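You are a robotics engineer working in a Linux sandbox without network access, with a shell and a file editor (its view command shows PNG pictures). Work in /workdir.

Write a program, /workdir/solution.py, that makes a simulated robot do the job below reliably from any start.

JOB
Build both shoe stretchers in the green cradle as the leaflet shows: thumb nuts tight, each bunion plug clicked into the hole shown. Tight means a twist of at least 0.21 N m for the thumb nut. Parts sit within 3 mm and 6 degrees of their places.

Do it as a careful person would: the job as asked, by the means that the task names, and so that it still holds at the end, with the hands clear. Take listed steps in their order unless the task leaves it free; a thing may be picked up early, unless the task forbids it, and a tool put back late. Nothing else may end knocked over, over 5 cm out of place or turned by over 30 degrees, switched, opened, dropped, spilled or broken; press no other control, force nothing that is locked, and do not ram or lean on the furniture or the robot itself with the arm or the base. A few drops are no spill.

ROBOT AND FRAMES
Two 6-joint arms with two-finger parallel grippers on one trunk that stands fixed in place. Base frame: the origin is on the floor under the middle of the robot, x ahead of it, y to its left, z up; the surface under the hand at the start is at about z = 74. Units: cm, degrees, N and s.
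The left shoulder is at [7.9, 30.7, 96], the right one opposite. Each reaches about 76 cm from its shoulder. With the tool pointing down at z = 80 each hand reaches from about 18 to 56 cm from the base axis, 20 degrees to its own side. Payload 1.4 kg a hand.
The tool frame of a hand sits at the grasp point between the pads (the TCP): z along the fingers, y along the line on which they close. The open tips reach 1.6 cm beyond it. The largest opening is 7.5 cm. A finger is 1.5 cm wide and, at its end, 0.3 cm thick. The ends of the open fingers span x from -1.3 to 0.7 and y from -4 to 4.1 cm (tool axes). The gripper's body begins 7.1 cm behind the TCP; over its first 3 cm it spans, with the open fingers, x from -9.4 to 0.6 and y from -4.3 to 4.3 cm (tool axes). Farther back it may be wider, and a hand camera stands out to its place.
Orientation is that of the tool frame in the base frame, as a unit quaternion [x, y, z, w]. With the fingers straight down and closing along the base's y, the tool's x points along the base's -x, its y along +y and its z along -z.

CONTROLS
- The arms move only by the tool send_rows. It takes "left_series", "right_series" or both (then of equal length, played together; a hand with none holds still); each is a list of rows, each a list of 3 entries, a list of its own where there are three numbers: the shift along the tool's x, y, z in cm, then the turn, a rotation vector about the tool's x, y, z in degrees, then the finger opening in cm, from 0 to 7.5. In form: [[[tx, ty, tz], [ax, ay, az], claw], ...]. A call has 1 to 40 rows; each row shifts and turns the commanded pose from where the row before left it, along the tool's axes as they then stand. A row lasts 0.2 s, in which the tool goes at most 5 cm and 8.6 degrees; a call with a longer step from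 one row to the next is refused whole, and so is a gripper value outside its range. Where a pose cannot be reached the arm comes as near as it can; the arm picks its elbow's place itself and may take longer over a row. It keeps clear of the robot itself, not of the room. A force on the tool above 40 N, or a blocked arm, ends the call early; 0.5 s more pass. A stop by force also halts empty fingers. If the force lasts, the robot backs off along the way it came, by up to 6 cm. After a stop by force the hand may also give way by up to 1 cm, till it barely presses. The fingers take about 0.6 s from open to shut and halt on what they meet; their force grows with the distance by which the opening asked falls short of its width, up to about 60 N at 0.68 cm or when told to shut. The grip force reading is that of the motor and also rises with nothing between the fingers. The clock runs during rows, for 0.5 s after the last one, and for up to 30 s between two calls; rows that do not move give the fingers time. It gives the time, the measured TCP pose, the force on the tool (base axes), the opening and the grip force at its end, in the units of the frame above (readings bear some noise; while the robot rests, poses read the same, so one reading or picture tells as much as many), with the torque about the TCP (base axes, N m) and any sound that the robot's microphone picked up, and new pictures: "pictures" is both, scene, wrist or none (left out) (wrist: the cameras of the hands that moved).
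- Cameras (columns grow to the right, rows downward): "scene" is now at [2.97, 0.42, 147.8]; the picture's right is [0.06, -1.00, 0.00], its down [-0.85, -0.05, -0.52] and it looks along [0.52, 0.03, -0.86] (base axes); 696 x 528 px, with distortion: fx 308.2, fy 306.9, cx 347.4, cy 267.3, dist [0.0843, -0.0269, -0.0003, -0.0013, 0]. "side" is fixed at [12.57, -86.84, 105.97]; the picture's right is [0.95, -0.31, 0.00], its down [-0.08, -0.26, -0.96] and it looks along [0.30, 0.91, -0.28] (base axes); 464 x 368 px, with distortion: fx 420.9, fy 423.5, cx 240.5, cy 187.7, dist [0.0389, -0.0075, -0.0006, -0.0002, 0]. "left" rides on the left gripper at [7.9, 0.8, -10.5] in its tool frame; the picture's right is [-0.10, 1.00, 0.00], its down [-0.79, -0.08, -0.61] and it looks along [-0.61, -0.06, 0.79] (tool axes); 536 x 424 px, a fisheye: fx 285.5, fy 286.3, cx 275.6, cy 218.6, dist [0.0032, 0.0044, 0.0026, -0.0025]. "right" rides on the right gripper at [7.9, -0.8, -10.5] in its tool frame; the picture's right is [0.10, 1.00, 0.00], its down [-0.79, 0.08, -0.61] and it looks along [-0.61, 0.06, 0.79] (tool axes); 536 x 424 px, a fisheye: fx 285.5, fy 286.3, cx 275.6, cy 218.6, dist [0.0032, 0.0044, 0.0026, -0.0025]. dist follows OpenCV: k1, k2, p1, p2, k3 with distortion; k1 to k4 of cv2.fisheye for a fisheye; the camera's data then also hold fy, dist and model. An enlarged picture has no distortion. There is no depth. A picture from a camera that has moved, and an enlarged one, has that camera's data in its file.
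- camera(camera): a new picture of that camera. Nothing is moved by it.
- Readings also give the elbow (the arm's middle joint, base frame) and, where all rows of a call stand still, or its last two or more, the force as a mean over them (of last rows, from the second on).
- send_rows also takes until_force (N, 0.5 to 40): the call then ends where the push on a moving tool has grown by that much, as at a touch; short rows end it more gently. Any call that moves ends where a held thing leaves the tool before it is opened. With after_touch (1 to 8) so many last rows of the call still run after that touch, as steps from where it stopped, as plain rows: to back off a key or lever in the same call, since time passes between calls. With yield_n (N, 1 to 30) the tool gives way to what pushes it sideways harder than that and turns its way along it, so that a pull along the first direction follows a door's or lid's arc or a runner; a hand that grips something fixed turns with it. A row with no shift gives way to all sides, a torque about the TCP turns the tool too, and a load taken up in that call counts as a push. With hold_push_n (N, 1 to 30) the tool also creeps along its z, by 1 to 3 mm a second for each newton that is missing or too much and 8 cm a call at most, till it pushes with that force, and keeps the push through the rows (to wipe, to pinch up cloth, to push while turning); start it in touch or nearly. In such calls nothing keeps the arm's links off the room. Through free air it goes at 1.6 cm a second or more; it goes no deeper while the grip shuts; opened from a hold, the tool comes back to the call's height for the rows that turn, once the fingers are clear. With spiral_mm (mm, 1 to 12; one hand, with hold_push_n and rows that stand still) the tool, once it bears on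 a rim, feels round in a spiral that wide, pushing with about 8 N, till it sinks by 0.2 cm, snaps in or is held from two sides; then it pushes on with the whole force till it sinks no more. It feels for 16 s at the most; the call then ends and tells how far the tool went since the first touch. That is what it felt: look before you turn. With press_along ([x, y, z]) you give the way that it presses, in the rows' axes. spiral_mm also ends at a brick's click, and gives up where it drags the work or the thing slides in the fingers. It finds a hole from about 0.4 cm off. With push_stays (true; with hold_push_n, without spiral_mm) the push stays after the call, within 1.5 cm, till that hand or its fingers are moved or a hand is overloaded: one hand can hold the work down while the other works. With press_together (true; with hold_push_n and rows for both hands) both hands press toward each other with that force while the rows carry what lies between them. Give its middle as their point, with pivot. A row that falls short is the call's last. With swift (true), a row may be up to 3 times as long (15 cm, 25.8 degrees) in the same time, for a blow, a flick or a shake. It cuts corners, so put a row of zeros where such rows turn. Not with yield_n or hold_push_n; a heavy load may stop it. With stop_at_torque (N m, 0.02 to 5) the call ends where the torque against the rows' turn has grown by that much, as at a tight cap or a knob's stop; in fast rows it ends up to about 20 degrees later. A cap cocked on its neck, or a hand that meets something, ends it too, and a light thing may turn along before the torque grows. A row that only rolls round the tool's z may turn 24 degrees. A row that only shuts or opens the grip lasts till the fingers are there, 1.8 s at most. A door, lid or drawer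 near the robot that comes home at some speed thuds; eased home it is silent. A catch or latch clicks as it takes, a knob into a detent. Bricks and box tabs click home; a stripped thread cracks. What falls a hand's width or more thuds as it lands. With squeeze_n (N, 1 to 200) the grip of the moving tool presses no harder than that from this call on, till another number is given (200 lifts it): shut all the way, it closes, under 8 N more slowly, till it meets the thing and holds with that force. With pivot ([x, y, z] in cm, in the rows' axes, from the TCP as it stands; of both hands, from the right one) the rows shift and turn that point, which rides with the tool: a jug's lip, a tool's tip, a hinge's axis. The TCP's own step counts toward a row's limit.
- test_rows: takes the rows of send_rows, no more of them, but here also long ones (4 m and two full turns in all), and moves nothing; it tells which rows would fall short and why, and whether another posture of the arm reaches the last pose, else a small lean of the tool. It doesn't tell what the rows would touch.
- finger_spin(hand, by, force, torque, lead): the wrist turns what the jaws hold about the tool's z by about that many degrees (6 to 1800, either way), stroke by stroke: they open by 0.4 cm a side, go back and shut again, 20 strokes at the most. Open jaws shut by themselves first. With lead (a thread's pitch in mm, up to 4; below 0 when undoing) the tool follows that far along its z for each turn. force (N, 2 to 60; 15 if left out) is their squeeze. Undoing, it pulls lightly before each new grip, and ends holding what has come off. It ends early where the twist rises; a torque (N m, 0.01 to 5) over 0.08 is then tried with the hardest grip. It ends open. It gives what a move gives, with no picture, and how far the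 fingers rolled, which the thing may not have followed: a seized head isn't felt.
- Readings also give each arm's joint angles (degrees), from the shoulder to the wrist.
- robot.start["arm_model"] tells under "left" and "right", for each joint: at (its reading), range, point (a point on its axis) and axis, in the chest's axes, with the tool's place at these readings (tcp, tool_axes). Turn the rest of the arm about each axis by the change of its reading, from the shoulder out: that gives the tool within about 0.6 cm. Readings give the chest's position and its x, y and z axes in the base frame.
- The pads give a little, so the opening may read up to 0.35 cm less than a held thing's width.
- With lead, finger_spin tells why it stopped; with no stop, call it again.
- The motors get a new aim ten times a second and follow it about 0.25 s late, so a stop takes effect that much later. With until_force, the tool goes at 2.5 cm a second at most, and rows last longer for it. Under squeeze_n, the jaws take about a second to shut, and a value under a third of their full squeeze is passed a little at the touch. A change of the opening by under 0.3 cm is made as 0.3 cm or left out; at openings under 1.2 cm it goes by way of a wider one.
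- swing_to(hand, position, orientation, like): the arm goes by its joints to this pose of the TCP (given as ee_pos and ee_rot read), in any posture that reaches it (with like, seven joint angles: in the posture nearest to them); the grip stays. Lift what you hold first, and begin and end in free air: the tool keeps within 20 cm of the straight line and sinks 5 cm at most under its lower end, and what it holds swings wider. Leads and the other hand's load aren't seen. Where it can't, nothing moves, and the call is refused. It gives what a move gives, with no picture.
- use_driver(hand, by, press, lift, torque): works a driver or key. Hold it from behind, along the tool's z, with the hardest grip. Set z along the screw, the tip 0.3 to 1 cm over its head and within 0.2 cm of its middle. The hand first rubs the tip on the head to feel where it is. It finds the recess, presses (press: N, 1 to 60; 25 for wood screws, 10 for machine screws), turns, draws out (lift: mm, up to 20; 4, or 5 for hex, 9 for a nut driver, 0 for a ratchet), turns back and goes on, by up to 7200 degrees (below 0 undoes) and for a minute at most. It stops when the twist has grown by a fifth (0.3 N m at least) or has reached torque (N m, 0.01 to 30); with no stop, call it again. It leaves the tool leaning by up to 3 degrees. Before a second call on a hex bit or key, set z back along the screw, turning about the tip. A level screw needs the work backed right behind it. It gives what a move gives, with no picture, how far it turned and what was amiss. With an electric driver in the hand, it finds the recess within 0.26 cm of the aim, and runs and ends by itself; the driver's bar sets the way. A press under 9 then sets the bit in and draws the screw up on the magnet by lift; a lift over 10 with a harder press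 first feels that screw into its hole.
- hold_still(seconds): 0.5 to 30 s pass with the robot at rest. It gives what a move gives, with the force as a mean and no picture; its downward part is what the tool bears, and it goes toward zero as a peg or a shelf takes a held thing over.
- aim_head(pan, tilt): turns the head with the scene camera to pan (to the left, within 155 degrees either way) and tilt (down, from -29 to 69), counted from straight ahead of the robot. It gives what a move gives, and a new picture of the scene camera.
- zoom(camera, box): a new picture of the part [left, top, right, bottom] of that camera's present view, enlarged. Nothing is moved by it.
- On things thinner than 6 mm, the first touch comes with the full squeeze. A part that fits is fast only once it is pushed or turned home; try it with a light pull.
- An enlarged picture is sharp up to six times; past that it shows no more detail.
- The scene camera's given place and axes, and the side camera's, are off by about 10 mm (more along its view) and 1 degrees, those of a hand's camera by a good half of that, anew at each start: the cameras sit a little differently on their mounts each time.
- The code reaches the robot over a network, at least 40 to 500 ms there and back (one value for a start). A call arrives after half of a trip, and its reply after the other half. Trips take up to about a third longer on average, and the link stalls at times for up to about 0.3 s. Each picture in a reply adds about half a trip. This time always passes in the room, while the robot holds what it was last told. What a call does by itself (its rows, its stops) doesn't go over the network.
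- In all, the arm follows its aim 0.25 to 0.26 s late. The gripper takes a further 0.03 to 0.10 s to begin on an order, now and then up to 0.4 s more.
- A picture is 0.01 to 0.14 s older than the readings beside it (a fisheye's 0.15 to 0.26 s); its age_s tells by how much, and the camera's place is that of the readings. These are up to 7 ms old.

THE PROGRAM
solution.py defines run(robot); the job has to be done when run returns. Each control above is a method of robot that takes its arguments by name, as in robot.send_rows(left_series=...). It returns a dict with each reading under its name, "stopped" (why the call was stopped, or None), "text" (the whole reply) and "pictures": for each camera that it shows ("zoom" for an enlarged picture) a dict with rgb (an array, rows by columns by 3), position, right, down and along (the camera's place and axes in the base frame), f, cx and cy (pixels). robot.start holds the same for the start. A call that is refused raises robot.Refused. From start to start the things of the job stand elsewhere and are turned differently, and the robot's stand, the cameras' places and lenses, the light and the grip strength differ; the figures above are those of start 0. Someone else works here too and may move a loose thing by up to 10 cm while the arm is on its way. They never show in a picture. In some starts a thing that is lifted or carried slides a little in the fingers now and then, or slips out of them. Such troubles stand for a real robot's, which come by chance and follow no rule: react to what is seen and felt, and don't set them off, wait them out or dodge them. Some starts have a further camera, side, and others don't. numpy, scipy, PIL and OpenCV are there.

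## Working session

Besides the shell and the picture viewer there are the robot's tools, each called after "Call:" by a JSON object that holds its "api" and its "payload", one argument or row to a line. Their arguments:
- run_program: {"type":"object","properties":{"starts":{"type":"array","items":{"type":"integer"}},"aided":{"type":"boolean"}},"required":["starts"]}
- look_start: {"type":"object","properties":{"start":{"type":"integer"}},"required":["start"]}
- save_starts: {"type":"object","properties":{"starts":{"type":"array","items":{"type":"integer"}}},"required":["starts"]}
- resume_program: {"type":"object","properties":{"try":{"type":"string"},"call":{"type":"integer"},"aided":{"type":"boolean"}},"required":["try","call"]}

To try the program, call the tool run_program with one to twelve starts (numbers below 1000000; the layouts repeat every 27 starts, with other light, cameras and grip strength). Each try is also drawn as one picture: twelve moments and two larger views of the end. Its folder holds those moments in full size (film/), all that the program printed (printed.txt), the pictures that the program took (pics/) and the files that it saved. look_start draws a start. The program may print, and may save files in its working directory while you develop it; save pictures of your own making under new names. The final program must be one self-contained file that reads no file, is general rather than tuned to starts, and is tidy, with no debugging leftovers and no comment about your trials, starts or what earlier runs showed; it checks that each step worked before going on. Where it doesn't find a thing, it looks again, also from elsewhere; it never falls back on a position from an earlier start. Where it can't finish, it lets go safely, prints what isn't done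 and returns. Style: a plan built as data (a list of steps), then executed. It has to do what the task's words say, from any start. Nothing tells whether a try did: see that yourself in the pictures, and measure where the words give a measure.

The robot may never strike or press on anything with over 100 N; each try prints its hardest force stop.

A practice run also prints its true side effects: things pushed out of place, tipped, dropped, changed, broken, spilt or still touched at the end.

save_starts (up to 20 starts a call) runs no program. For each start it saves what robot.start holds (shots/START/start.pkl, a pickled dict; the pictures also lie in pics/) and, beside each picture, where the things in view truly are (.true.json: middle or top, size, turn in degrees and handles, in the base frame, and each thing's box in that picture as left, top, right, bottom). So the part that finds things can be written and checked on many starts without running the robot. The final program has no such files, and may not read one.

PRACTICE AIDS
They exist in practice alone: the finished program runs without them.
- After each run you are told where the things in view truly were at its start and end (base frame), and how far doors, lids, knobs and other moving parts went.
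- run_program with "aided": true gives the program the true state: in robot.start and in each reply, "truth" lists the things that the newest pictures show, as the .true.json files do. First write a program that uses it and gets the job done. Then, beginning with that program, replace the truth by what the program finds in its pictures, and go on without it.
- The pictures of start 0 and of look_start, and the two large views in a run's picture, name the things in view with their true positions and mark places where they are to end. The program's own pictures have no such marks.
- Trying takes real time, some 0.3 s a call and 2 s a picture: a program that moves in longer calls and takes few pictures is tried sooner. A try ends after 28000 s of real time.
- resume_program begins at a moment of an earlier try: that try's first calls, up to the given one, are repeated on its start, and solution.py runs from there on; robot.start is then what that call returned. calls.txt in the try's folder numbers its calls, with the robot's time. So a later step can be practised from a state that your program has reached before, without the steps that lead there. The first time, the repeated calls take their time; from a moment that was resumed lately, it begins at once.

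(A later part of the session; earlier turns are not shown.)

```bash
cd /workdir; cat p/70_plan.py p/80_job.py
```

```text
# ---------------------------------------------------------------------------------- planning

HOVER = 4.5
MOST_LEAN = 66          # degrees
RELEASE = 0.55          # how much wider than a part the fingers open at its place
HARD_PICK = 24          # the cost from which a proper grip is no longer trusted
ASIDES = ((0., 0.), (0.4, 2.), (-0.4, 2.), (0.85, 7.), (-0.85, 7.))
Leg = namedtuple('Leg', 'arm grip start aside goal final price')


def strain(arm, tools):
    """A cost for how awkward these tool poses are for the arm; infinite out of reach."""
    slack = np.minimum(*[arm.chain.slack(arm.rough_joints(shift(0, 0, up) @ tools)) for up in (0, HOVER + 1)])
    lean = np.arccos(np.clip(-tools[..., 2, 2], -1, 1)) / DEG
    askew = np.abs(np.arcsin(np.clip(tools[..., 2, 1], -1, 1))) / DEG
    cost = (np.maximum(0, 60 - slack) / 12) ** 2 + (lean / 42) ** 2 + (askew / 12) ** 2
    return np.where((slack > 12) & (lean < MOST_LEAN) & (askew < 32), cost, np.inf)


def blindness(arm, tools, relief):
    """A cost for how poorly the hand's camera sees what lies at the fingertips: at a flat slant, or not at all."""
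    eyes, tips = tools[:, :3] @ arm.camera[:, 3], tools[:, :3] @ np.r_[FINGERTIPS, 1]
    way = tips[:, None] + (eyes - tips)[:, None] * np.linspace(0.2, 1, 12)[:, None]
    slant = np.arccos(unit(eyes - tips)[:, 2]) / DEG
    return (np.maximum(0, slant - 50) / 22) ** 2 + 4 * (way[..., 2] < relief.height(way, 4) + 0.5).any(1)


def handling(arm, kind, poses, relief, openings, care, asides=((0., 0.),), tolls=0):
    """For each grip, the least cost of holding the part at one of these poses, that pose, and how far aside to aim.

    Where a finger has no room, the hand may aim aside at a price: the part then gives way as the fingers shut.
    """
    tools = poses[:, None] @ kind.tools
    base = strain(arm, tools) + [g.cost for g in kind.grips] + tolls
    some = np.isfinite(base)
    base[some] += care * blindness(arm, tools[some], relief)
    cost, aim, openings = np.full(base.shape, np.inf), np.zeros(base.shape), np.broadcast_to(openings, base.shape)
    for aside, price in asides:
        some, new = base + price < np.minimum(cost, cost.min() + 25), np.full(base.shape, np.inf)
        new[some] = base[some] + price + relief.crowding(tools[some] @ shift(0, aside, 0), openings[some], arm.side)
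        aim, cost = np.where(new < cost, aside, aim), np.minimum(new, cost)
    best = cost.argmin(0)
    return cost.min(0), poses[best], aim[best, np.arange(len(best))]


def picking(arm, part, relief):
    """What handling tells for taking a part up from where it lies.

    A round part that is hard to get at may be taken askew, at a price: it swings round as the fingers shut.
    """
    kind, pivot = part.kind, shift(*part.anchor)
    widths, openings = np.array([(g.width, g.opening) for g in kind.grips]).T
    for skews in (np.zeros(1), np.arange(-45, 46, 15)):
        poses = (pivot @ pose(turn(skews[:, None] * DEG * Z)) @ inverse(pivot))[:, None] @ kind.alike(part.T)
        tolls = np.repeat(np.abs(skews), poses.shape[1])[:, None] / (2.5 * widths)
        found = handling(arm, kind, np.concatenate(poses), relief, openings, 0.3, ASIDES[:3 + 2 * kind.round], tolls)
        if not kind.round or found[0].min() < 12 or np.linalg.norm(part.anchor - arm.chain.points[1]) > 77:
            break
    return found


def stages(kind, relief):
    """Poses at which a part can be put down on free ground, and a cost for each.

    The spindle is long and stands on its two ends, so it may slope from the cradle down to the board.
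    """
    step, front = (1.5, kind.hull[:, 0] > 0) if kind is SPINDLE else (3, np.zeros(len(kind.hull), bool))
    spots = np.array([(x, side * y, 0.) for x in np.arange(-13.5, 14, step) for y in np.arange(1.5, 37, step) for side in (1, -1)])
    found = []
    for rest in kind.stages:
        heights = kind.hull @ rest[2]
        sole = heights < np.where(front, heights[front].min(initial=9), heights[~front].min()) + 0.1
        for R in spins(360 if kind.round and rest[2, 2] > 0.99 else 15) @ rest:
            origins = spots - R @ kind.shape.middle
            points = origins[:, None] + kind.hull @ R.T
            origins[:, 2] = (relief.height(points, -2 if kind is SPINDLE else -1) - heights).max(1)
            floors = relief.height(points[:, sole])
            firm = (floors > -0.02) & (floors < (0.02 if kind.round else DECK)) & (origins[:, 2:] + heights[sole] < floors + 0.2)
            found.append(pose(R, origins[firm.all(1)]))
    poses = np.concatenate(found)
    if not len(poses):
        raise Trouble(f'found no free ground for the {kind.name}')
    edge = np.minimum(17.8 - np.abs(poses[:, 0, 3]), 10)
    return poses, (4 + 0.1 * (10 - edge)).astype(np.float32)


def nipping(arm, part, relief):
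    """A leg for a round part at the limit of reach: the fingertips nip it however it lies and set it down nearer."""
    kind, away = part.kind, (part.anchor - arm.chain.points[0]) * (1, 1, 0)
    angles = np.mgrid[-24:25:3, 120:140, -48:49:6].reshape(3, -1).T * DEG + np.arctan2(away[1], away[0]) * X
    R = Rotation.from_euler('ZYZ', angles).as_matrix()
    spans = (apply(part.T, kind.shape.corners) - part.anchor) @ R[:, :, 1].T
    widths, centres = np.ptp(spans, axis=0), R[:, :, 1] * (spans.max(0) + spans.min(0))[:, None] / 2
    skews = np.arcsin(np.abs(R[:, :, 1] @ part.T[:3, 2]).clip(0, 1)) / DEG
    price, best, tool = np.inf, 0, part.T
    for up in np.arange(-0.35, 1, 0.15):
        if kind.shape.distance(apply(inverse(part.T), part.anchor + (up + 0.4) * Z)) < -0.1:
            beyond = 0.25 * (1 - max(up, 0)) * unit(R[:, :, 2] * (1, 1, 0))
            tools = pose(R, part.anchor + centres + beyond + up * Z - R @ FINGER_CORNER)
            cost = strain(arm, tools) + (skews / 25) ** 2 + (20 * max(up, 0) * R[:, 2, 1]) ** 2 + 10 * (up + 0.35)
            some = cost < price
            cost[some] += relief.crowding(tools[some], widths[some] + 0.7, arm.side)
            if cost.min() < price:
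                price, best, tool = cost.min(), cost.argmin(), tools[cost.argmin()]
    grip = Grip(inverse(part.T) @ tool, kind.anchor, widths[best], widths[best] + 0.7, 0., True)
    spots, tolls = (column[::7] for column in stages(kind, relief))
    goals = pose(part.T[:3, :3], spots[:, :3, 3] * (1, 1, 0) + (kind.height(part.T[:3, :3]) + 0.3) * Z)
    cost = strain(arm, goals @ grip.tool) + tolls + relief.crowding(goals @ grip.tool, grip.opening, arm.side)
    return Leg(arm, grip, part.T, 0., goals[cost.argmin()], False, price if np.isfinite(cost.min()) else np.inf)


def stage_costs(arms, kind, variants):
    """The grips that can serve at stages, and for each stage, arm and such grip the least strain and the variant to use."""
    poses, groups = variants[:, 0], []
    for rest in np.unique(np.round(poses[:, 2, :3], 2), axis=0):
        some = np.flatnonzero(np.abs(poses[:, 2, :3] - rest).max(1) < 0.02)
        floor = poses[some[0], 2, 3] - kind.height(poses[some[0], :3, :3])
        for v, T in enumerate(variants[some[0]]):
            tools = T @ kind.tools
            lowest = (hand(3) @ tools[:, 2, :3].T + tools[:, 2, 3]).min(0)
            usable = (np.abs(tools[:, 2, 1]) < 0.2) & (-tools[:, 2, 2] > np.cos(MOST_LEAN * DEG)) & (lowest > floor + 0.08)
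            groups.append((some, v, np.flatnonzero(usable)))
    grips = np.unique([g for _, _, usable in groups for g in usable]).astype(int)
    cost = np.full((len(poses), len(arms), len(grips)), np.inf, np.float32)
    place = np.zeros(cost.shape, np.int8)
    for some, v, usable in groups:
        extra = [kind.grips[g].cost for g in usable]
        for a, arm in enumerate(arms):
            near = some[poses[some, 1, 3] * arm.side > -24]
            for few in np.array_split(near, len(near) // 200 + 1):
                cells = np.ix_(few, [a], np.searchsorted(grips, usable))
                new = (strain(arm, variants[few, v][:, None] @ kind.tools[usable]) + extra)[:, None]
                place[cells], cost[cells] = np.where(new < cost[cells], v, place[cells]), np.minimum(new, cost[cells])
    return grips, cost, place


def cheapest_way(first, cost, tolls, last):
    """For each of up to three stops between the first grip and the last, the stages from the best on; and the price."""
    onward, holding = [], last
    for _ in range(3):
        onward.append((cost + holding).min((1, 2)) + tolls)
        holding = np.minimum(last, (cost + onward[-1][:, None, None]).min(0))
    way, taking = [], first
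    for rest in onward[::-1]:
        through = (cost + taking).min((1, 2)) + rest
        if through.min() >= (taking + last).min():
            break
        way.append(np.argsort(through))
        taking = cost[way[-1][0]]
    return way, (first + holding).min()


def plan(arms, part, goals, relief):
    """The first leg of the cheapest way to get a part to one of the goals, put down between as need be."""
    kind = part.kind
    widths, openings = np.array([(g.width, g.opening) for g in kind.grips]).T
    first, starts, aims = map(np.array, zip(*[picking(arm, part, relief) for arm in arms]))
    last, ends, _ = map(np.array, zip(*[handling(arm, kind, goals, relief, widths + RELEASE, 1.) for arm in arms]))
    first += [[3 * sum(a is arm and g is grip for a, g in part.tried) for grip in kind.grips] for arm in arms]
    if kind.round and first.min() > HARD_PICK:
        nip = min((nipping(arm, part, relief) for arm in arms), key=lambda leg: leg.price)
        if nip.price < first.min():
            return nip
    if not np.isfinite(first).any() or not np.isfinite(last).any():
        raise Trouble(f'neither hand can {"place" if np.isfinite(first).any() else "get at"} the {kind.name}')
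    a, g = np.unravel_index(np.argmin(first + last), first.shape)
    direct = Leg(arms[a], kind.grips[g], starts[a, g], aims[a, g], ends[a, g], True, (first + last)[a, g])
    if direct.price < first.min() + last.min() + 6:
        return direct

    poses, tolls = stages(kind, relief)
    variants = np.array([kind.alike(T, 30 if kind is NUT else 180) for T in poses])
    grips, cost, place = stage_costs(arms, kind, variants)
    first, last, checked = np.float32(first[:, grips]), np.float32(last[:, grips]), np.zeros(len(poses), bool)
    while True:
        way, price = cheapest_way(first, cost, tolls, last)
        if price >= direct.price or all(checked[ranked[0]] for ranked in way):
            break
        for s in {s for ranked in way for s in ranked[~checked[ranked]][:15]}:
            a, k = np.nonzero(np.isfinite(cost[s]))
            tools = variants[s, place[s, a, k]] @ kind.tools[grips[k]]
            cost[s, a, k] += relief.crowding(tools, openings[grips[k]], 1 - 2 * a)
            checked[s] = True
    if way and price < direct.price:
        s = way[0][0]
        a, k = np.unravel_index(np.argmin(cost[s] + first), first.shape)
        g = grips[k]
        return Leg(arms[a], kind.grips[g], starts[a, g], aims[a, g], variants[s, place[s, a, k]], False, price)
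    if np.isinf(direct.price):
        raise Trouble(f'found no way to bring the {kind.name} to its place')
    return direct


def next_aim(aims, landings, sight):
    """Where to aim after these misses: at the likeliest spot not yet landed on, less the drift of the landings.

    A place is known least well along the camera's line of sight.
    """
    spots = np.stack(np.meshgrid(*[np.linspace(-0.4, 0.4, 41)] * 2), -1).reshape(-1, 2)
    odds = np.exp(-((spots ** 2).sum(1) - 0.65 * (spots @ unit(sight[:2])) ** 2) / 0.025)
    for landing in landings:
        odds *= 1 - 0.85 * np.exp(-((spots - landing) ** 2).sum(1) / 0.028)
    return spots[np.argmax(odds)] - (np.sum(landings, 0) - np.sum(aims, 0)) / (len(aims) + 1)


def longest_run(arm, tools, relief):
    """Of a ring of tool poses, the most in a row that the arm can follow."""
    q = arm.rough_joints(shift(0, 0, 0.5) @ tools)
    ends = np.minimum(q - arm.chain.limits[:, 0], arm.chain.limits[:, 1] - q).min(-1)
    free = (ends > 12 * DEG) & (arm.chain.slack(q) > 25) & (relief.crowding(shift(0, 0, 0.3) @ tools, 4.2, arm.side) < 5)
    order = np.roll(np.arange(len(tools)), -np.argmin(free))
    runs = np.split(order, np.flatnonzero(~free[order]))
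    return max((run[free[run]] for run in runs), key=len)


def route(arm, goal, relief, claw):
    """Joint angles that take the hand, with what it holds, over everything to the goal's joint angles."""
    points = np.vstack(hand([claw, arm.width], arm.side))
    if arm.held:
        points = np.vstack([points, apply(arm.held.in_hand, arm.held.kind.hull)])
    chain, ends = arm.chain, [arm.q, goal]
    tools = [arm.model(q, arm.play)[0] for q in ends]

    def raised(T, up):
        q = chain.bent(arm.rough_joints(shift(0, 0, up) @ T), 36)
        return np.clip(q, chain.limits[:, 0] + 4 * DEG, chain.limits[:, 1] - 4 * DEG)

    def gap(q):
        world = apply(arm.model(q, arm.play)[0], points)
        return (world[:, 2] - relief.height(world, -1)).min()

    def steps(a, b):
        A, B = chain.forward(a)[0], chain.forward(b)[0]
        count = int(max(np.linalg.norm(A[:3, 3] - B[:3, 3]) / 3.5, np.abs(a - b).max() / (6.5 * DEG))) + 1
        return [a + (b - a) * k / count for k in range(1, count + 1)]

    middle = (ends[0] + ends[1]) / 2
    home = np.r_[middle[0], 22 * DEG, 88 * DEG, 58 * DEG, 90 * DEG, middle[5]]
    for detour in ([], [home]):
        for height in (0, 4, 6.5, 9, 11.5, 14, 18, 23):
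            tops = [raised(T, height - T[2, 3]) if height > T[2, 3] + 0.5 else q for T, q in zip(tools, ends)]
            stops = [tops[0], *detour, tops[1]]
            across = [q for a, b in zip(stops, stops[1:]) for q in steps(a, b)]
            if all(gap(q) > min(1.5, gap(tops[0]) - 0.1, gap(tops[1]) - 0.1) and gap(q) > 0.6 for q in across):
                up = steps(ends[0], tops[0]) + tops[:1] if tops[0] is not ends[0] else []
                down = tops[1:] + steps(tops[1], ends[1]) if tops[1] is not ends[1] else []
                return up + across + down
    raise Trouble(f'found no free way for the {arm.name} hand')


def viewpoint(arm, target, distance, relief, slant=0, earlier=()):
    """The easiest tool pose, and its cost, from which the hand's camera sees the target at about this slant.

    It looks across the lines of sight of earlier views.
    """
    R = (spins(15)[:, None] @ turn(np.arange(-30, 50, 10)[:, None] * DEG * -Y) @ DOWN).reshape(-1, 3, 3)
    sight = arm.camera[:3, :3] @ unit(np.array([0, -0.2, 1]))
    tools, rays = pose(R, target - R @ (arm.camera[:3, 3] + distance * sight)), R @ sight
    cost = strain(arm, tools) + relief.crowding(shift(0, 0, -2) @ tools, 7.5, arm.side)
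    cost += ((np.arccos(-rays[:, 2]) / DEG - slant) / (15 if slant else 33)) ** 2
    for view in earlier:
        before = unit(target - view.T[:3, 3])
        cost += 10 * np.exp(5 * (rays @ before - 1)) + 5 * (rays[:, :2] @ before[:2]) ** 2
    way = target + rays[:, None] * np.arange(-8, -1.9, 0.5)[:, None]
    cost += 10 * (way[..., 2] < relief.height(way, 3)).any(1)
    return tools[np.argmin(cost)], cost.min()


# ---------------------------------------------------------------------------------- looking

class Workshop:
    """The robot at the bench: it finds the parts, and moves its hands among them."""

    def __init__(self, robot, wanted):
        self.robot, self.wanted, self.arms = robot, wanted, [Arm(robot, 'left'), Arm(robot, 'right')]
        self.scene, self.head, self.parked, self.close_views = None, None, set(), []

    def park(self, arm):
        """Takes a hand out of the way, beside the bench."""
        if arm not in self.parked:
            goal = arm.chain.solve(arm.to_bench @ pose(DOWN, (24, 54 * arm.side, 98)))
            arm.reset()
            if self.scene:
                arm.follow(route(arm, goal, self.scene.relief(arm.held), arm.claw))
            else:
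                arm.follow(np.linspace(arm.q, goal, 12)[1:])
            self.parked.add(arm)

    def travel(self, arm, T, claw=None):
        """Brings a hand to a pose, over everything in between."""
        self.park(next(other for other in self.arms if other is not arm))
        self.parked.discard(arm)
        claw = arm.claw if claw is None else claw
        arm.reset()
        arm.follow(route(arm, arm.joints(T), self.scene.relief(arm.held), arm.width if arm.held else claw), claw)

    def lift(self, arm, height=HOVER):
        """Raises a hand straight up, as far as it reaches."""
        path = []
        for up in np.linspace(0, height, int(height / 0.8) + 2)[1:]:
            T = shift(0, 0, up) @ arm.tool()
            if not arm.reaches(T):
                break
            path.append(arm.joints(T))
        if path:
            arm.follow(path, free=False)

    def find_bench(self):
        """Finds the green cradle with the head's camera, which sets the bench frame."""
        grid = np.stack(np.meshgrid(np.arange(15, 95, 0.5), np.arange(-60, 60, 0.5), TABLE_TOP - TABLE + DECK), -1)[:, :, 0]
        for pan in (5, 30, -20):
            picture = self.robot.aim_head(pan=pan, tilt=56)['pictures']['scene']
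            view = View(picture)
            pixels = view.project(grid)
            F, inside = sample(tones(view.rgb), pixels), view.inside(pixels)
            red, yellow, _ = np.moveaxis(F - np.median(F[inside], 0), 2, 0)
            green = cv2.morphologyEx(((red < -0.17) & (yellow > -0.2) & inside).astype(np.uint8), cv2.MORPH_OPEN, np.ones((5, 5)))
            _, labels = cv2.connectedComponents(green)
            spots = grid[labels == 1 + np.argmax(np.bincount(labels.ravel(), minlength=2)[1:])]
            if not 550 < len(spots) / 4 < 950:
                continue
            middle, _, angle = cv2.minAreaRect(spots[:, :2].astype(np.float32))
            to_bench = inverse(pose(turn(((angle + 45) % 90 - 45) * DEG * Z), (*middle, TABLE_TOP - TABLE)))
            view, bench = View(picture, to_bench), Body(BENCH, np.eye(4))
            align([view], [bench], eye=Body(None, view.T, doubt(1.2, 1.2, 1, 1.5)))
            if bench.match > 0.3:
                self.scene, self.head = Scene(to_bench), view
                self.scene.find_leaflet(view)
                for arm in self.arms:
                    arm.refer_to(to_bench)
                return
        raise Trouble('the green cradle is not in sight')

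    def head_views(self):
        """Enlarged pictures of both halves of the bench."""
        for arm in self.arms:
            self.park(arm)
        (x0, x1, y0, y1), views = WORK_AREA, []
        for area in ((x0, x1, -3, y1), (x0, x1, y0, 3)):
            box = self.head.box(rectangle(*area, 0))
            views.append(View(self.robot.zoom(camera='scene', box=box)['pictures']['zoom']))
            views[-1].T = self.head.T
        align([self.head, *views], [self.scene.bench], self.scene.parts, Body(None, self.head.T, doubt(0.4, 0.4, 0.4, 0.4)))
        return views

    def look(self, arm, view=None):
        """Corrects the poses of the tool, of what it holds and of all other parts in a picture from the hand."""
        view = view or arm.picture()
        eye, held = Body(None, arm.tool(), arm.tool_cov()), arm.held
        if held:
            held.T, held.cov = eye.T @ held.grasp, held.play(eye.T, 0.08, 1.5)
        shown = [part for part in self.scene.parts if view.inside(view.project(apply(part.T, part.kind.hull))).any()]
        for part in self.scene.parts:
            part.match, part.shown = 0., 0
        for part in shown:
            part.fade()
        align([view], [self.scene.bench, *shown], [self.scene.leaflet], eye, held)
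        arm.learn(eye.T, eye.cov)
        self.close_views = [] if held else [view]
        if held:
            outward = eye.T[:3, 2] - Z
            outward = np.r_[unit(outward - eye.T[:3, 1] * (outward @ eye.T[:3, 1])), 0, 0, 0]
            slid = Part(held.kind, held.T, held.play(eye.T, 0.06 if held.kind.round else 0.3, 6) + 0.16 * np.outer(outward, outward))
            align([view], [slid], self.scene.others(held))
            if slid.match > held.match + 0.07:
                held.T, held.match = slid.T, slid.match
                held.grasp = held.kind.nearest(inverse(eye.T) @ slid.T, held.grasp)
            held.in_hand = held.kind.nearest(inverse(eye.T) @ held.T, held.grasp)
        return view

    def view_of(self, target, distance, slant=0, earlier=(), arms=None, claw=7.5):
        """Takes the better placed hand to where its camera sees the target, from farther off if need be.

        Returns that arm, if there is one.
        """
        relief, target, options = self.scene.relief(), np.array(target, float), []
        for arm in arms or self.arms:
            for farther in (0, 5, 10, 16):
                T, cost = viewpoint(arm, target, distance + farther, relief, slant, earlier)
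                options.append((cost + farther + 1.5 * (arm in self.parked), T, arm))
        cost, T, arm = min(options, key=lambda option: option[0])
        if np.isfinite(cost):
            self.travel(arm, T, claw)
            return arm

    def survey(self):
        """Finds the bench and the parts, and lets each arm learn where its hand truly is."""
        for arm in self.arms:
            self.park(arm)
        self.find_bench()
        views = self.head_views()
        self.scene.find({kind: count for kind, count in self.wanted.items() if not kind.round}, views)
        for arm in self.arms:
            for x, y, distance, claw in ((-3, 16, 34, 7.5), (6, 32, 30, 2.), (-8, 36, 28, 4.)):
                if self.view_of((x, y * arm.side, 0), distance, arms=[arm], claw=claw):
                    view = arm.picture()
                    arm.find_mount(view)
                    views.append(self.look(arm, view))
        self.scene.find(self.wanted, views)

    def search(self, kind):
        """Looks over the whole bench anew, and then from close by, till no part of this kind is missing."""
        views = self.head_views()
        self.scene.forget(views)
        if kind not in self.scene.find(self.wanted, views):
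            return
        for unusual in (False, True):
            for x, y in ((0, -36), (0, 34), (12, 18), (12, -18), (-10, -18), (-10, 18), (0, 0), (20, -40), (20, 36)):
                if kind not in self.scene.find(self.wanted, views, unusual, views[-1:] if len(views) > 2 else views):
                    return
                arm = self.view_of((x, y, 0), 28, 30 * unusual)
                if arm:
                    views.append(self.look(arm))
            views = views[:2]

    def examine(self, part):
        """Looks closely at a round part from several sides, till it is clear which way it points."""
        views = []
        for _ in range(4):
            arm = self.view_of(part.anchor, 19, 50, views)
            if not arm:
                break
            part.cov = doubt(0.25, 0.1, 5, 5)
            views.append(arm.picture(self.look(arm).box(part.anchor + rectangle(-2, 2, -2, 2, 0))))
            if len(views) > 1 and self.scene.orient(part, views) > 0.08:
                break
        self.confirm(part)
        return views

    def confirm(self, part):
        """Gives a part up for lost if the last picture does not show it where it was."""
        if part.shown and part.match < 0.8 * GOOD_MATCH:
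            self.scene.strike_out(part)
            raise Trouble(f'the {part.kind.name} is not where it was')
```

```bash
cd /workdir; cat p/90_build.py
```

```text
# ---------------------------------------------------------------------------------- building

Step = namedtuple('Step', 'name kind base place fixing')
SNUG, TIGHT = 0.13, 0.3             # N m
PUSHES = (10, 16, 22, 26)           # N
NIPPED = 0.2                        # the opening that a nip shuts to, less than a plug's stem is thick
GENTLE = 4                          # N: a first squeeze that does not flick a round part away


class Builder(Workshop):
    """Carries out steps, each of which brings one part to its place and fixes it there."""

    def __init__(self, robot, steps):
        super().__init__(robot, Counter(step.kind for step in steps))
        self.steps, self.placed, self.done = steps, {}, set()

    def goal(self, step):
        return self.placed[step.base].T @ step.place if step.base else step.place

    def offsets(self, step, part):
        """How far the part's seats are from their places: the most sideways and the most upward."""
        miss = apply(part.T, part.kind.seats) - apply(self.goal(step), part.kind.seats)
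        return np.hypot(miss[:, 0], miss[:, 1]).max(), miss[:, 2].max()

    def choose(self, step):
        """The loose part that is best for this step, looked for anew if need be."""
        def loose():
            return [part for part in self.scene.parts if part.kind is step.kind and not part.seated]

        def price(part):
            effort = min(picking(arm, part, self.scene.relief(part))[0].min() for arm in self.arms)
            distance = np.linalg.norm(part.middle - self.goal(step)[:3, 3])
            return 0 if self.offsets(step, part)[0] < 0.5 else effort + 0.2 * distance

        if sum(part.kind is step.kind for part in self.scene.parts) < self.wanted[step.kind]:
            self.search(step.kind)
        if not loose():
            raise Trouble(f'found no {step.kind.name}')
        return min(loose(), key=price) if len(loose()) > 1 else loose()[0]

    def pick(self, part, leg):
        """Takes a part up, after looking at it from right above."""
        arm, kind, grip, anchor = leg.arm, part.kind, leg.grip, part.anchor

        def over(height):
            start = shift(*part.anchor - anchor) @ leg.start if kind.round else part.T
            return shift(0, 0, height) @ start @ grip.tool @ shift(0, leg.aside, 0)

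        part.tried.append((arm, grip))
        self.travel(arm, arm.towards(over(HOVER)), grip.opening)
        for height in (2.2, 0):
            part.cov = part.cov + doubt(0.1, 0.02, 0.4, 1.5)
            view = self.look(arm)
            self.confirm(part)
            gone = self.scene.forget([view]) if height else []
            if gone:
                self.scene.find(self.wanted, [view])
                crowding = self.scene.relief(part).crowding(over(0.3)[None], grip.opening, arm.side)
                if np.isinf(crowding) or part in gone or not all(other.kind.round for other in gone):
                    raise Trouble('a part has been moved')
            arm.move(arm.towards(over(height)), step=0.8, free=height > 0)
        for within in (0.15, 0.15, 0.2, 0.3, 0.4, 0.4) if kind.round else (0.25, 0.25, 0.3, 0.4, 0.5):
            self.look(arm)
            if np.linalg.norm(between(arm.tool(), over(0))[:3]) < within:
                break
            arm.move(arm.towards(over(0)), free=False)
        else:
            raise Trouble(f'the hand does not get to the {kind.name}')
        self.shut(arm, part, grip)
        self.lift(arm)
        self.look(arm)

    def shut(self, arm, part, grip):
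        """Shuts the fingers on a part, and checks by their opening that they have it."""
        if grip.nip:
            for claw in np.linspace(grip.opening, NIPPED, 7)[1:]:
                arm.grip(claw, GENTLE, 3)
            grip = grip._replace(width=min(arm.width, grip.width))
        else:
            if part.kind.round:
                arm.grip(0, GENTLE, 8)
            arm.grip(0, part.kind.squeeze, 6)
        part.take_up(arm.tool(), grip)
        arm.held = part
        if not max(grip.width - 0.45, NIPPED + 0.1) < arm.width < grip.width + 0.3:
            self.let_go(arm)
            raise Trouble(f'the fingers missed the {part.kind.name}')

    def let_go(self, arm, opening=None):
        """Opens the fingers, lifts the hand and looks at how the part has come to rest."""
        part, arm.held = arm.held, None
        part.T, part.cov = arm.tool() @ part.in_hand, doubt(0.2, 0.3, 3, 3)
        arm.grip(opening or part.grip.opening, wait=3)
        self.lift(arm)
        return self.look(arm)

    def put_down(self, arm, goal):
        """Sets the held part down on free ground."""
        part = arm.held
        self.travel(arm, shift(0, 0, 2.5) @ goal @ inverse(part.in_hand))
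        self.look(arm)
        arm.move(shift(0, 0, -0.15) @ goal @ inverse(part.in_hand), step=0.5, free=False)
        view = self.let_go(arm)
        part.tried = []
        self.confirm(part)
        self.scene.lay(part, [view])

    def insert(self, step, arm, planned):
        """Lowers the held part onto its seats, trying afresh until they engage."""
        part, kind, aims, landings = arm.held, step.kind, [np.zeros(2)], []

        def over(height, aim=(0, 0)):
            return shift(*aim, height) @ kind.nearest(self.goal(step), planned) @ inverse(part.in_hand)

        def engaged():
            self.look(arm)
            landings.append((apply(part.T, kind.seats) - apply(self.goal(step), kind.seats))[0, :2])
            aside, up = self.offsets(step, part)
            return up < kind.gap - 0.25 and aside < 0.4

        self.travel(arm, over(kind.gap + 2))
        for _ in range(12):
            self.look(arm)
            arm.move(over(kind.gap + 0.7, aims[-1]), step=0.4)
            for _ in range(2):
                self.look(arm)
                seats = apply(part.in_hand, kind.seats)
                arm.settle(over(kind.gap, aims[-1]), seats, 0.45)
            height = (apply(arm.tool(), seats) - apply(self.goal(step), kind.seats))[:, 2].mean()
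            arm.sink(height - kind.gap + 1.1, seats.mean(0))
            if engaged():
                break
            self.lift(arm, 1.6)
            aims.append(next_aim(aims, landings, arm.tool()[:3, :3] @ (FINGERTIPS - arm.camera[:3, 3])))
        else:
            raise Trouble(f'the {kind.name} does not go in')
        if not step.fixing and kind.gap > 1:
            relief = self.scene.relief(part)
            lowest = [up for up in (0, 0.3) if relief.crowding(over(up)[None], part.grip.width + RELEASE, arm.side) < 5]
            arm.move(over(min(lowest, default=kind.slide), landings[-1]), step=0.5, free=False)
        else:
            arm.push(4, seats.mean(0))

    def bring(self, step):
        """Brings a part to its place, by way of free ground if it must change hands or be turned over."""
        for _ in range(6):
            part = self.choose(step)
            if part.kind.round:
                self.examine(part)
            if self.in_place(step, part):
                return self.accept(step, part)
            self.done.discard(step.name)
            goals = step.kind.alike(shift(0, 0, step.kind.slide) @ self.goal(step))
            leg = plan(self.arms, part, goals, self.scene.relief(part))
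            self.pick(part, leg)
            if leg.final:
                break
            self.put_down(leg.arm, leg.goal)
        else:
            raise Trouble(f'the {step.kind.name} does not come to lie right')
        arm, snaps = leg.arm, leg.arm.snaps
        self.insert(step, arm, leg.goal)
        if step.fixing == 'press':
            for force in PUSHES[:3]:
                if arm.snaps > snaps or arm.push(force, apply(part.in_hand, part.kind.seats[0])):
                    break
            if arm.snaps > snaps:
                self.done.add(step.name)
        self.let_go(arm, part.grip.width + RELEASE)
        self.confirm(part)
        self.accept(step, part)

    def in_place(self, step, part):
        aside, up = self.offsets(step, part)
        if step.fixing == 'press' and step.name in self.done:
            return aside < 0.55 and up < 0.45
        loose = 0 if step.name in self.done or not step.fixing else part.kind.slide + 0.15
        return aside < 0.3 and up < 0.3 + loose and part.T[2, 2] > np.cos((12 if part.kind.round else 5) * DEG)

    def accept(self, step, part):
        """Books a part as seated if the last picture shows it so."""
        if not self.in_place(step, part):
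            raise Trouble(f'the {part.kind.name} has not come to its place')
        height = part.T[2, 3] if step.fixing == 'screw' else self.goal(step)[2, 3]
        part.T = pose(pointing(part.T[:3, 2]) @ part.T[:3, :3], (*part.T[:2, 3], height))
        part.home = self.placed[step.base].home @ step.place if step.base else step.place
        part.cov, self.placed[step.name] = SEATED, part
        self.scene.level()
        if not step.fixing:
            self.done.add(step.name)

    def stroke(self, arm, tools, squeeze, feel=0, idle=0.):
        """Grips a nut and turns it through these tool poses, so many of them one by one to feel it.

        The pads slip before the thread can strip. Returns the most twist that was felt beyond the idle reading.
        """
        start, twist = shift(0, 0, 0.15) @ tools[0], -idle
        for _ in range(2):
            if np.linalg.norm(between(arm.tool(), start)[:3]) > 0.15:
                arm.move(start, step=0.6, free=False)
        arm.grip(0, squeeze, 5)
        if abs(arm.width - 2.7) > 0.35:
            raise Trouble('the fingers missed the thumb nut')
        for piece in np.split(tools[1:], range(1, feel + 1)):
            if len(piece) and twist < (TIGHT if len(piece) == 1 else SNUG):
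                arm.follow([arm.joints(T) for T in piece], free=False)
                twist = max(twist, arm.reply[arm.name + '_wrist_torque'][2] - idle)
        arm.grip(4.2, wait=2)
        return twist

    def screw(self, step):
        """Runs a nut down its stud stroke by stroke, till it has twice held more than the twist asked for."""
        nut = self.placed[step.name]

        def ring(up, rotations):
            return pose(rotations, nut.T[:3, 3] + up * Z - rotations @ (0.15, 0, 1.15))

        def swing(to):
            here = np.argmin(np.linalg.norm(turns - arm.tool()[:3, :3], axis=(1, 2)))
            arm.follow([arm.joints(T) for T in ring(0.45, turns[here::to])], free=False)

        relief, options = self.scene.relief(nut), []
        for arm in self.arms:
            for lean in (0, 12, 24):
                R = spins(6)[::-1] @ turn(-lean * DEG * Y) @ DOWN
                R = R[longest_run(arm, ring(0, R), relief)]
                options.append((min(len(R), 34) - 0.5 * lean + (arm not in self.parked), arm, R))
        _, arm, turns = max(options, key=lambda option: option[0])
        if len(turns) < 7:
            raise Trouble('neither hand can turn the thumb nut')
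        self.travel(arm, ring(2.5, turns[0]), 4.2)
        squeeze, idle, twist, held = 40, [0.1], 0, 0
        for _ in range(10 + 600 // len(turns)):
            nut.cov = doubt(0.03, 0.3, 0, 1)
            self.look(arm)
            up, snug = self.offsets(step, nut)[1], twist > SNUG
            twist = self.stroke(arm, ring(-0.05, turns), squeeze, 6 * (snug or up < 0.12), np.median(idle))
            held = held + 1 if twist > TIGHT else held * (twist > SNUG)
            if held == 2 and up < 0.25:
                self.lift(arm)
                self.done.add(step.name)
                return
            if held == 2:
                swing(1)
                held, twist = 0, self.stroke(arm, ring(0.05, turns[::-1]), 60)
            elif snug and SNUG < twist <= TIGHT:
                squeeze = min(squeeze + 10, 60)
            elif up > 0.2:
                idle.append(twist + np.median(idle))
            swing(-1)
        raise Trouble('the thumb nut does not come tight')

    def press(self, step):
        """Presses a plug with the shut fingertips, harder and harder till it snaps home."""
        plug = self.placed[step.name]
        leans = np.arange(-30, 65, 5)
        R = (spins(10)[:, None] @ turn(leans[:, None] * DEG * -Y) @ DOWN).reshape(-1, 3, 3)
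        tips = FINGERTIPS + 0.55 * np.clip(-R[:, 2, :1] / 0.2, -1, 1) * X
        tools = pose(R, apply(plug.T, 1.45 * Z) - (R @ tips[..., None])[..., 0])
        relief, pressed = self.scene.relief(plug), shift(0, 0, -0.3) @ tools
        costs = np.array([strain(arm, tools) + relief.crowding(pressed, 0, arm.side) + 4 * (1 + R[:, 2, 2]) for arm in self.arms])
        if not np.isfinite(costs).any():
            raise Trouble(f'neither hand can press the {step.kind.name}')
        a, k = np.unravel_index(np.argmin(costs), costs.shape)
        arm, tip, snaps = self.arms[a], tips[k], self.arms[a].snaps

        def over(height):
            return pose(R[k], apply(plug.T, (1.45 + height) * Z) + aim - R[k] @ tip)

        def slide():
            return apply(arm.tool(), tip) - apply(over(0), tip)

        def pressing():
            return arm.snaps == snaps and np.linalg.norm(slide()) < 0.5

        def look_at_plug():
            self.look(arm)
            if plug.shown and plug.match < 0.8 * GOOD_MATCH:
                del self.placed[step.name]
                self.scene.parts.remove(plug)
                self.scene.level()
                raise Trouble(f'the {step.kind.name} is not in its hole')

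        aim = -0.15 * unit((plug.T[:3, 3] - arm.chain.points[0]) * (1, 1, 0))     # a push tends to creep away from the shoulder
        self.travel(arm, over(2.5), 0)
        for _ in range(4):
            look_at_plug()
            arm.move(over(0.7), step=0.5)
            self.look(arm)
            arm.settle(over(0), tip[None], 0.45)
            arm.sink(slide()[2] + 0.5, tip)
            for force in PUSHES:
                if pressing() and arm.push(force, tip):
                    break
            if pressing():
                arm.bear(PUSHES[-1])
            aim = aim - 0.22 * unit(slide() * (1, 1, 0))
            self.lift(arm, 3)
            if arm.snaps > snaps:
                return self.done.add(step.name)
        look_at_plug()
        raise Trouble(f'the {step.kind.name} has not snapped in')

    def recover(self):
        """After a mishap: puts back what is still held, takes the hands away and looks at the bench afresh."""
        for arm in self.arms:
            if arm in self.parked:
                continue
            arm.reset()
            part = arm.held
            if part:
                arm.grip(0, part.kind.squeeze, 4)
                if abs(arm.width - part.grip.width) > 0.5:
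                    self.scene.parts.remove(part)
                    arm.held = None
            if not arm.held and arm.width > 0.3:
                arm.grip(arm.width + RELEASE * (arm.claw == 0), wait=3)
            self.lift(arm)
            if arm.held:
                self.put_down(arm, part.origin)
        if self.scene:
            views = self.head_views()
            self.scene.forget(views)
            self.scene.find(self.wanted, views + self.close_views)

    def attempt(self, name, action, tries=8):
        """Does a thing, and starts on it anew after each mishap. Tells whether it was done in the end."""
        for tried in range(tries):
            try:
                if tried:
                    self.recover()
                action()
                return True
            except (Trouble, self.robot.Refused, ValueError, IndexError) as trouble:
                self.report(name, trouble)
        return False

    def report(self, name, trouble):
        print(f'{name}: {trouble}')

    def do(self, step):
        """Carries out what is left to do of one step."""
        if step.name not in self.placed:
            self.bring(step)
        if step.name not in self.done:
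            getattr(self, step.fixing)(step)

    def inspect(self):
        """Looks the work over from several sides, and strikes out the steps whose part no view shows in place."""
        views, doubtful = [], list(self.steps)
        for x, y in ((0, 0), (8, 6), (8, -6), (-8, 0)):
            arm = self.view_of((x, y, 4), 24, 35, views) if doubtful else None
            if arm:
                for part in self.placed.values():
                    part.cov = part.cov + doubt(0.08, 0.05, 0.3, 0.5)
                views.append(self.look(arm))
                doubtful = [step for step in doubtful for part in [self.placed[step.name]]
                            if part.match < 0.8 * GOOD_MATCH or not self.in_place(step, part)]
        self.done -= {step.name for step in doubtful}

    def withdraw(self):
        """Takes both hands, empty, away from the work."""
        if any(arm.held for arm in self.arms):
            self.recover()
        for arm in self.arms:
            self.park(arm)


def leaflet_steps():
    """The job as the leaflet shows it, in its order. Each place is given in the frame of the part under it."""
    lanes = {'beech': LANE, 'cedar': -LANE}
    steps = [Step(f'{wood} spindle', SPINDLE, None, shift(0, y, DECK), None) for wood, y in lanes.items()]
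    steps += [Step(kind.name, kind, f'{wood} spindle', shift(8.64, 2.6 * side, 0.6), None) for (wood, side), kind in TOES.items()]
    steps += [Step(kind.name, kind, f'{wood} spindle', shift(-9.4, 0, 2.2), None) for wood, kind in HEELS.items()]
    steps += [Step(f'{wood} thumb nut', NUT, f'{wood} spindle', shift(-9.4, 0, 5.9), 'screw') for wood in lanes]
    for kind, wood, side, hole in ((SMALL_PLUG, 'beech', 1, 4), (SMALL_PLUG, 'cedar', 1, 4), (SMALL_PLUG, 'beech', -1, 0),
                                   (SMALL_PLUG, 'cedar', -1, 0), (LARGE_PLUG, 'beech', 1, 2), (LARGE_PLUG, 'cedar', -1, 2),
                                   (LARGE_PLUG, 'cedar', 1, 0)):
        toe, (x, z) = TOES[wood, side].name, TOE_HOLES[hole]
        steps.append(Step(f'{kind.name} in the {toe}', kind, toe, shift(x, -HOLE_LINE * side, z), 'press'))
    return steps


def run(robot):
    steps = leaflet_steps()
    builder = Builder(robot, steps)
    if builder.attempt('survey', builder.survey, 3):
        for step in steps:
            if not builder.attempt(step.name, partial(builder.do, step)) and step.name not in builder.placed:
                break
        else:
            builder.attempt('inspection', builder.inspect, 2)
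    builder.attempt('withdrawal', builder.withdraw, 3)
    missing = [step.name for step in steps if step.name not in builder.done]
    print('Not done: ' + '; '.join(missing) if missing else 'Both shoe stretchers are built.')
```

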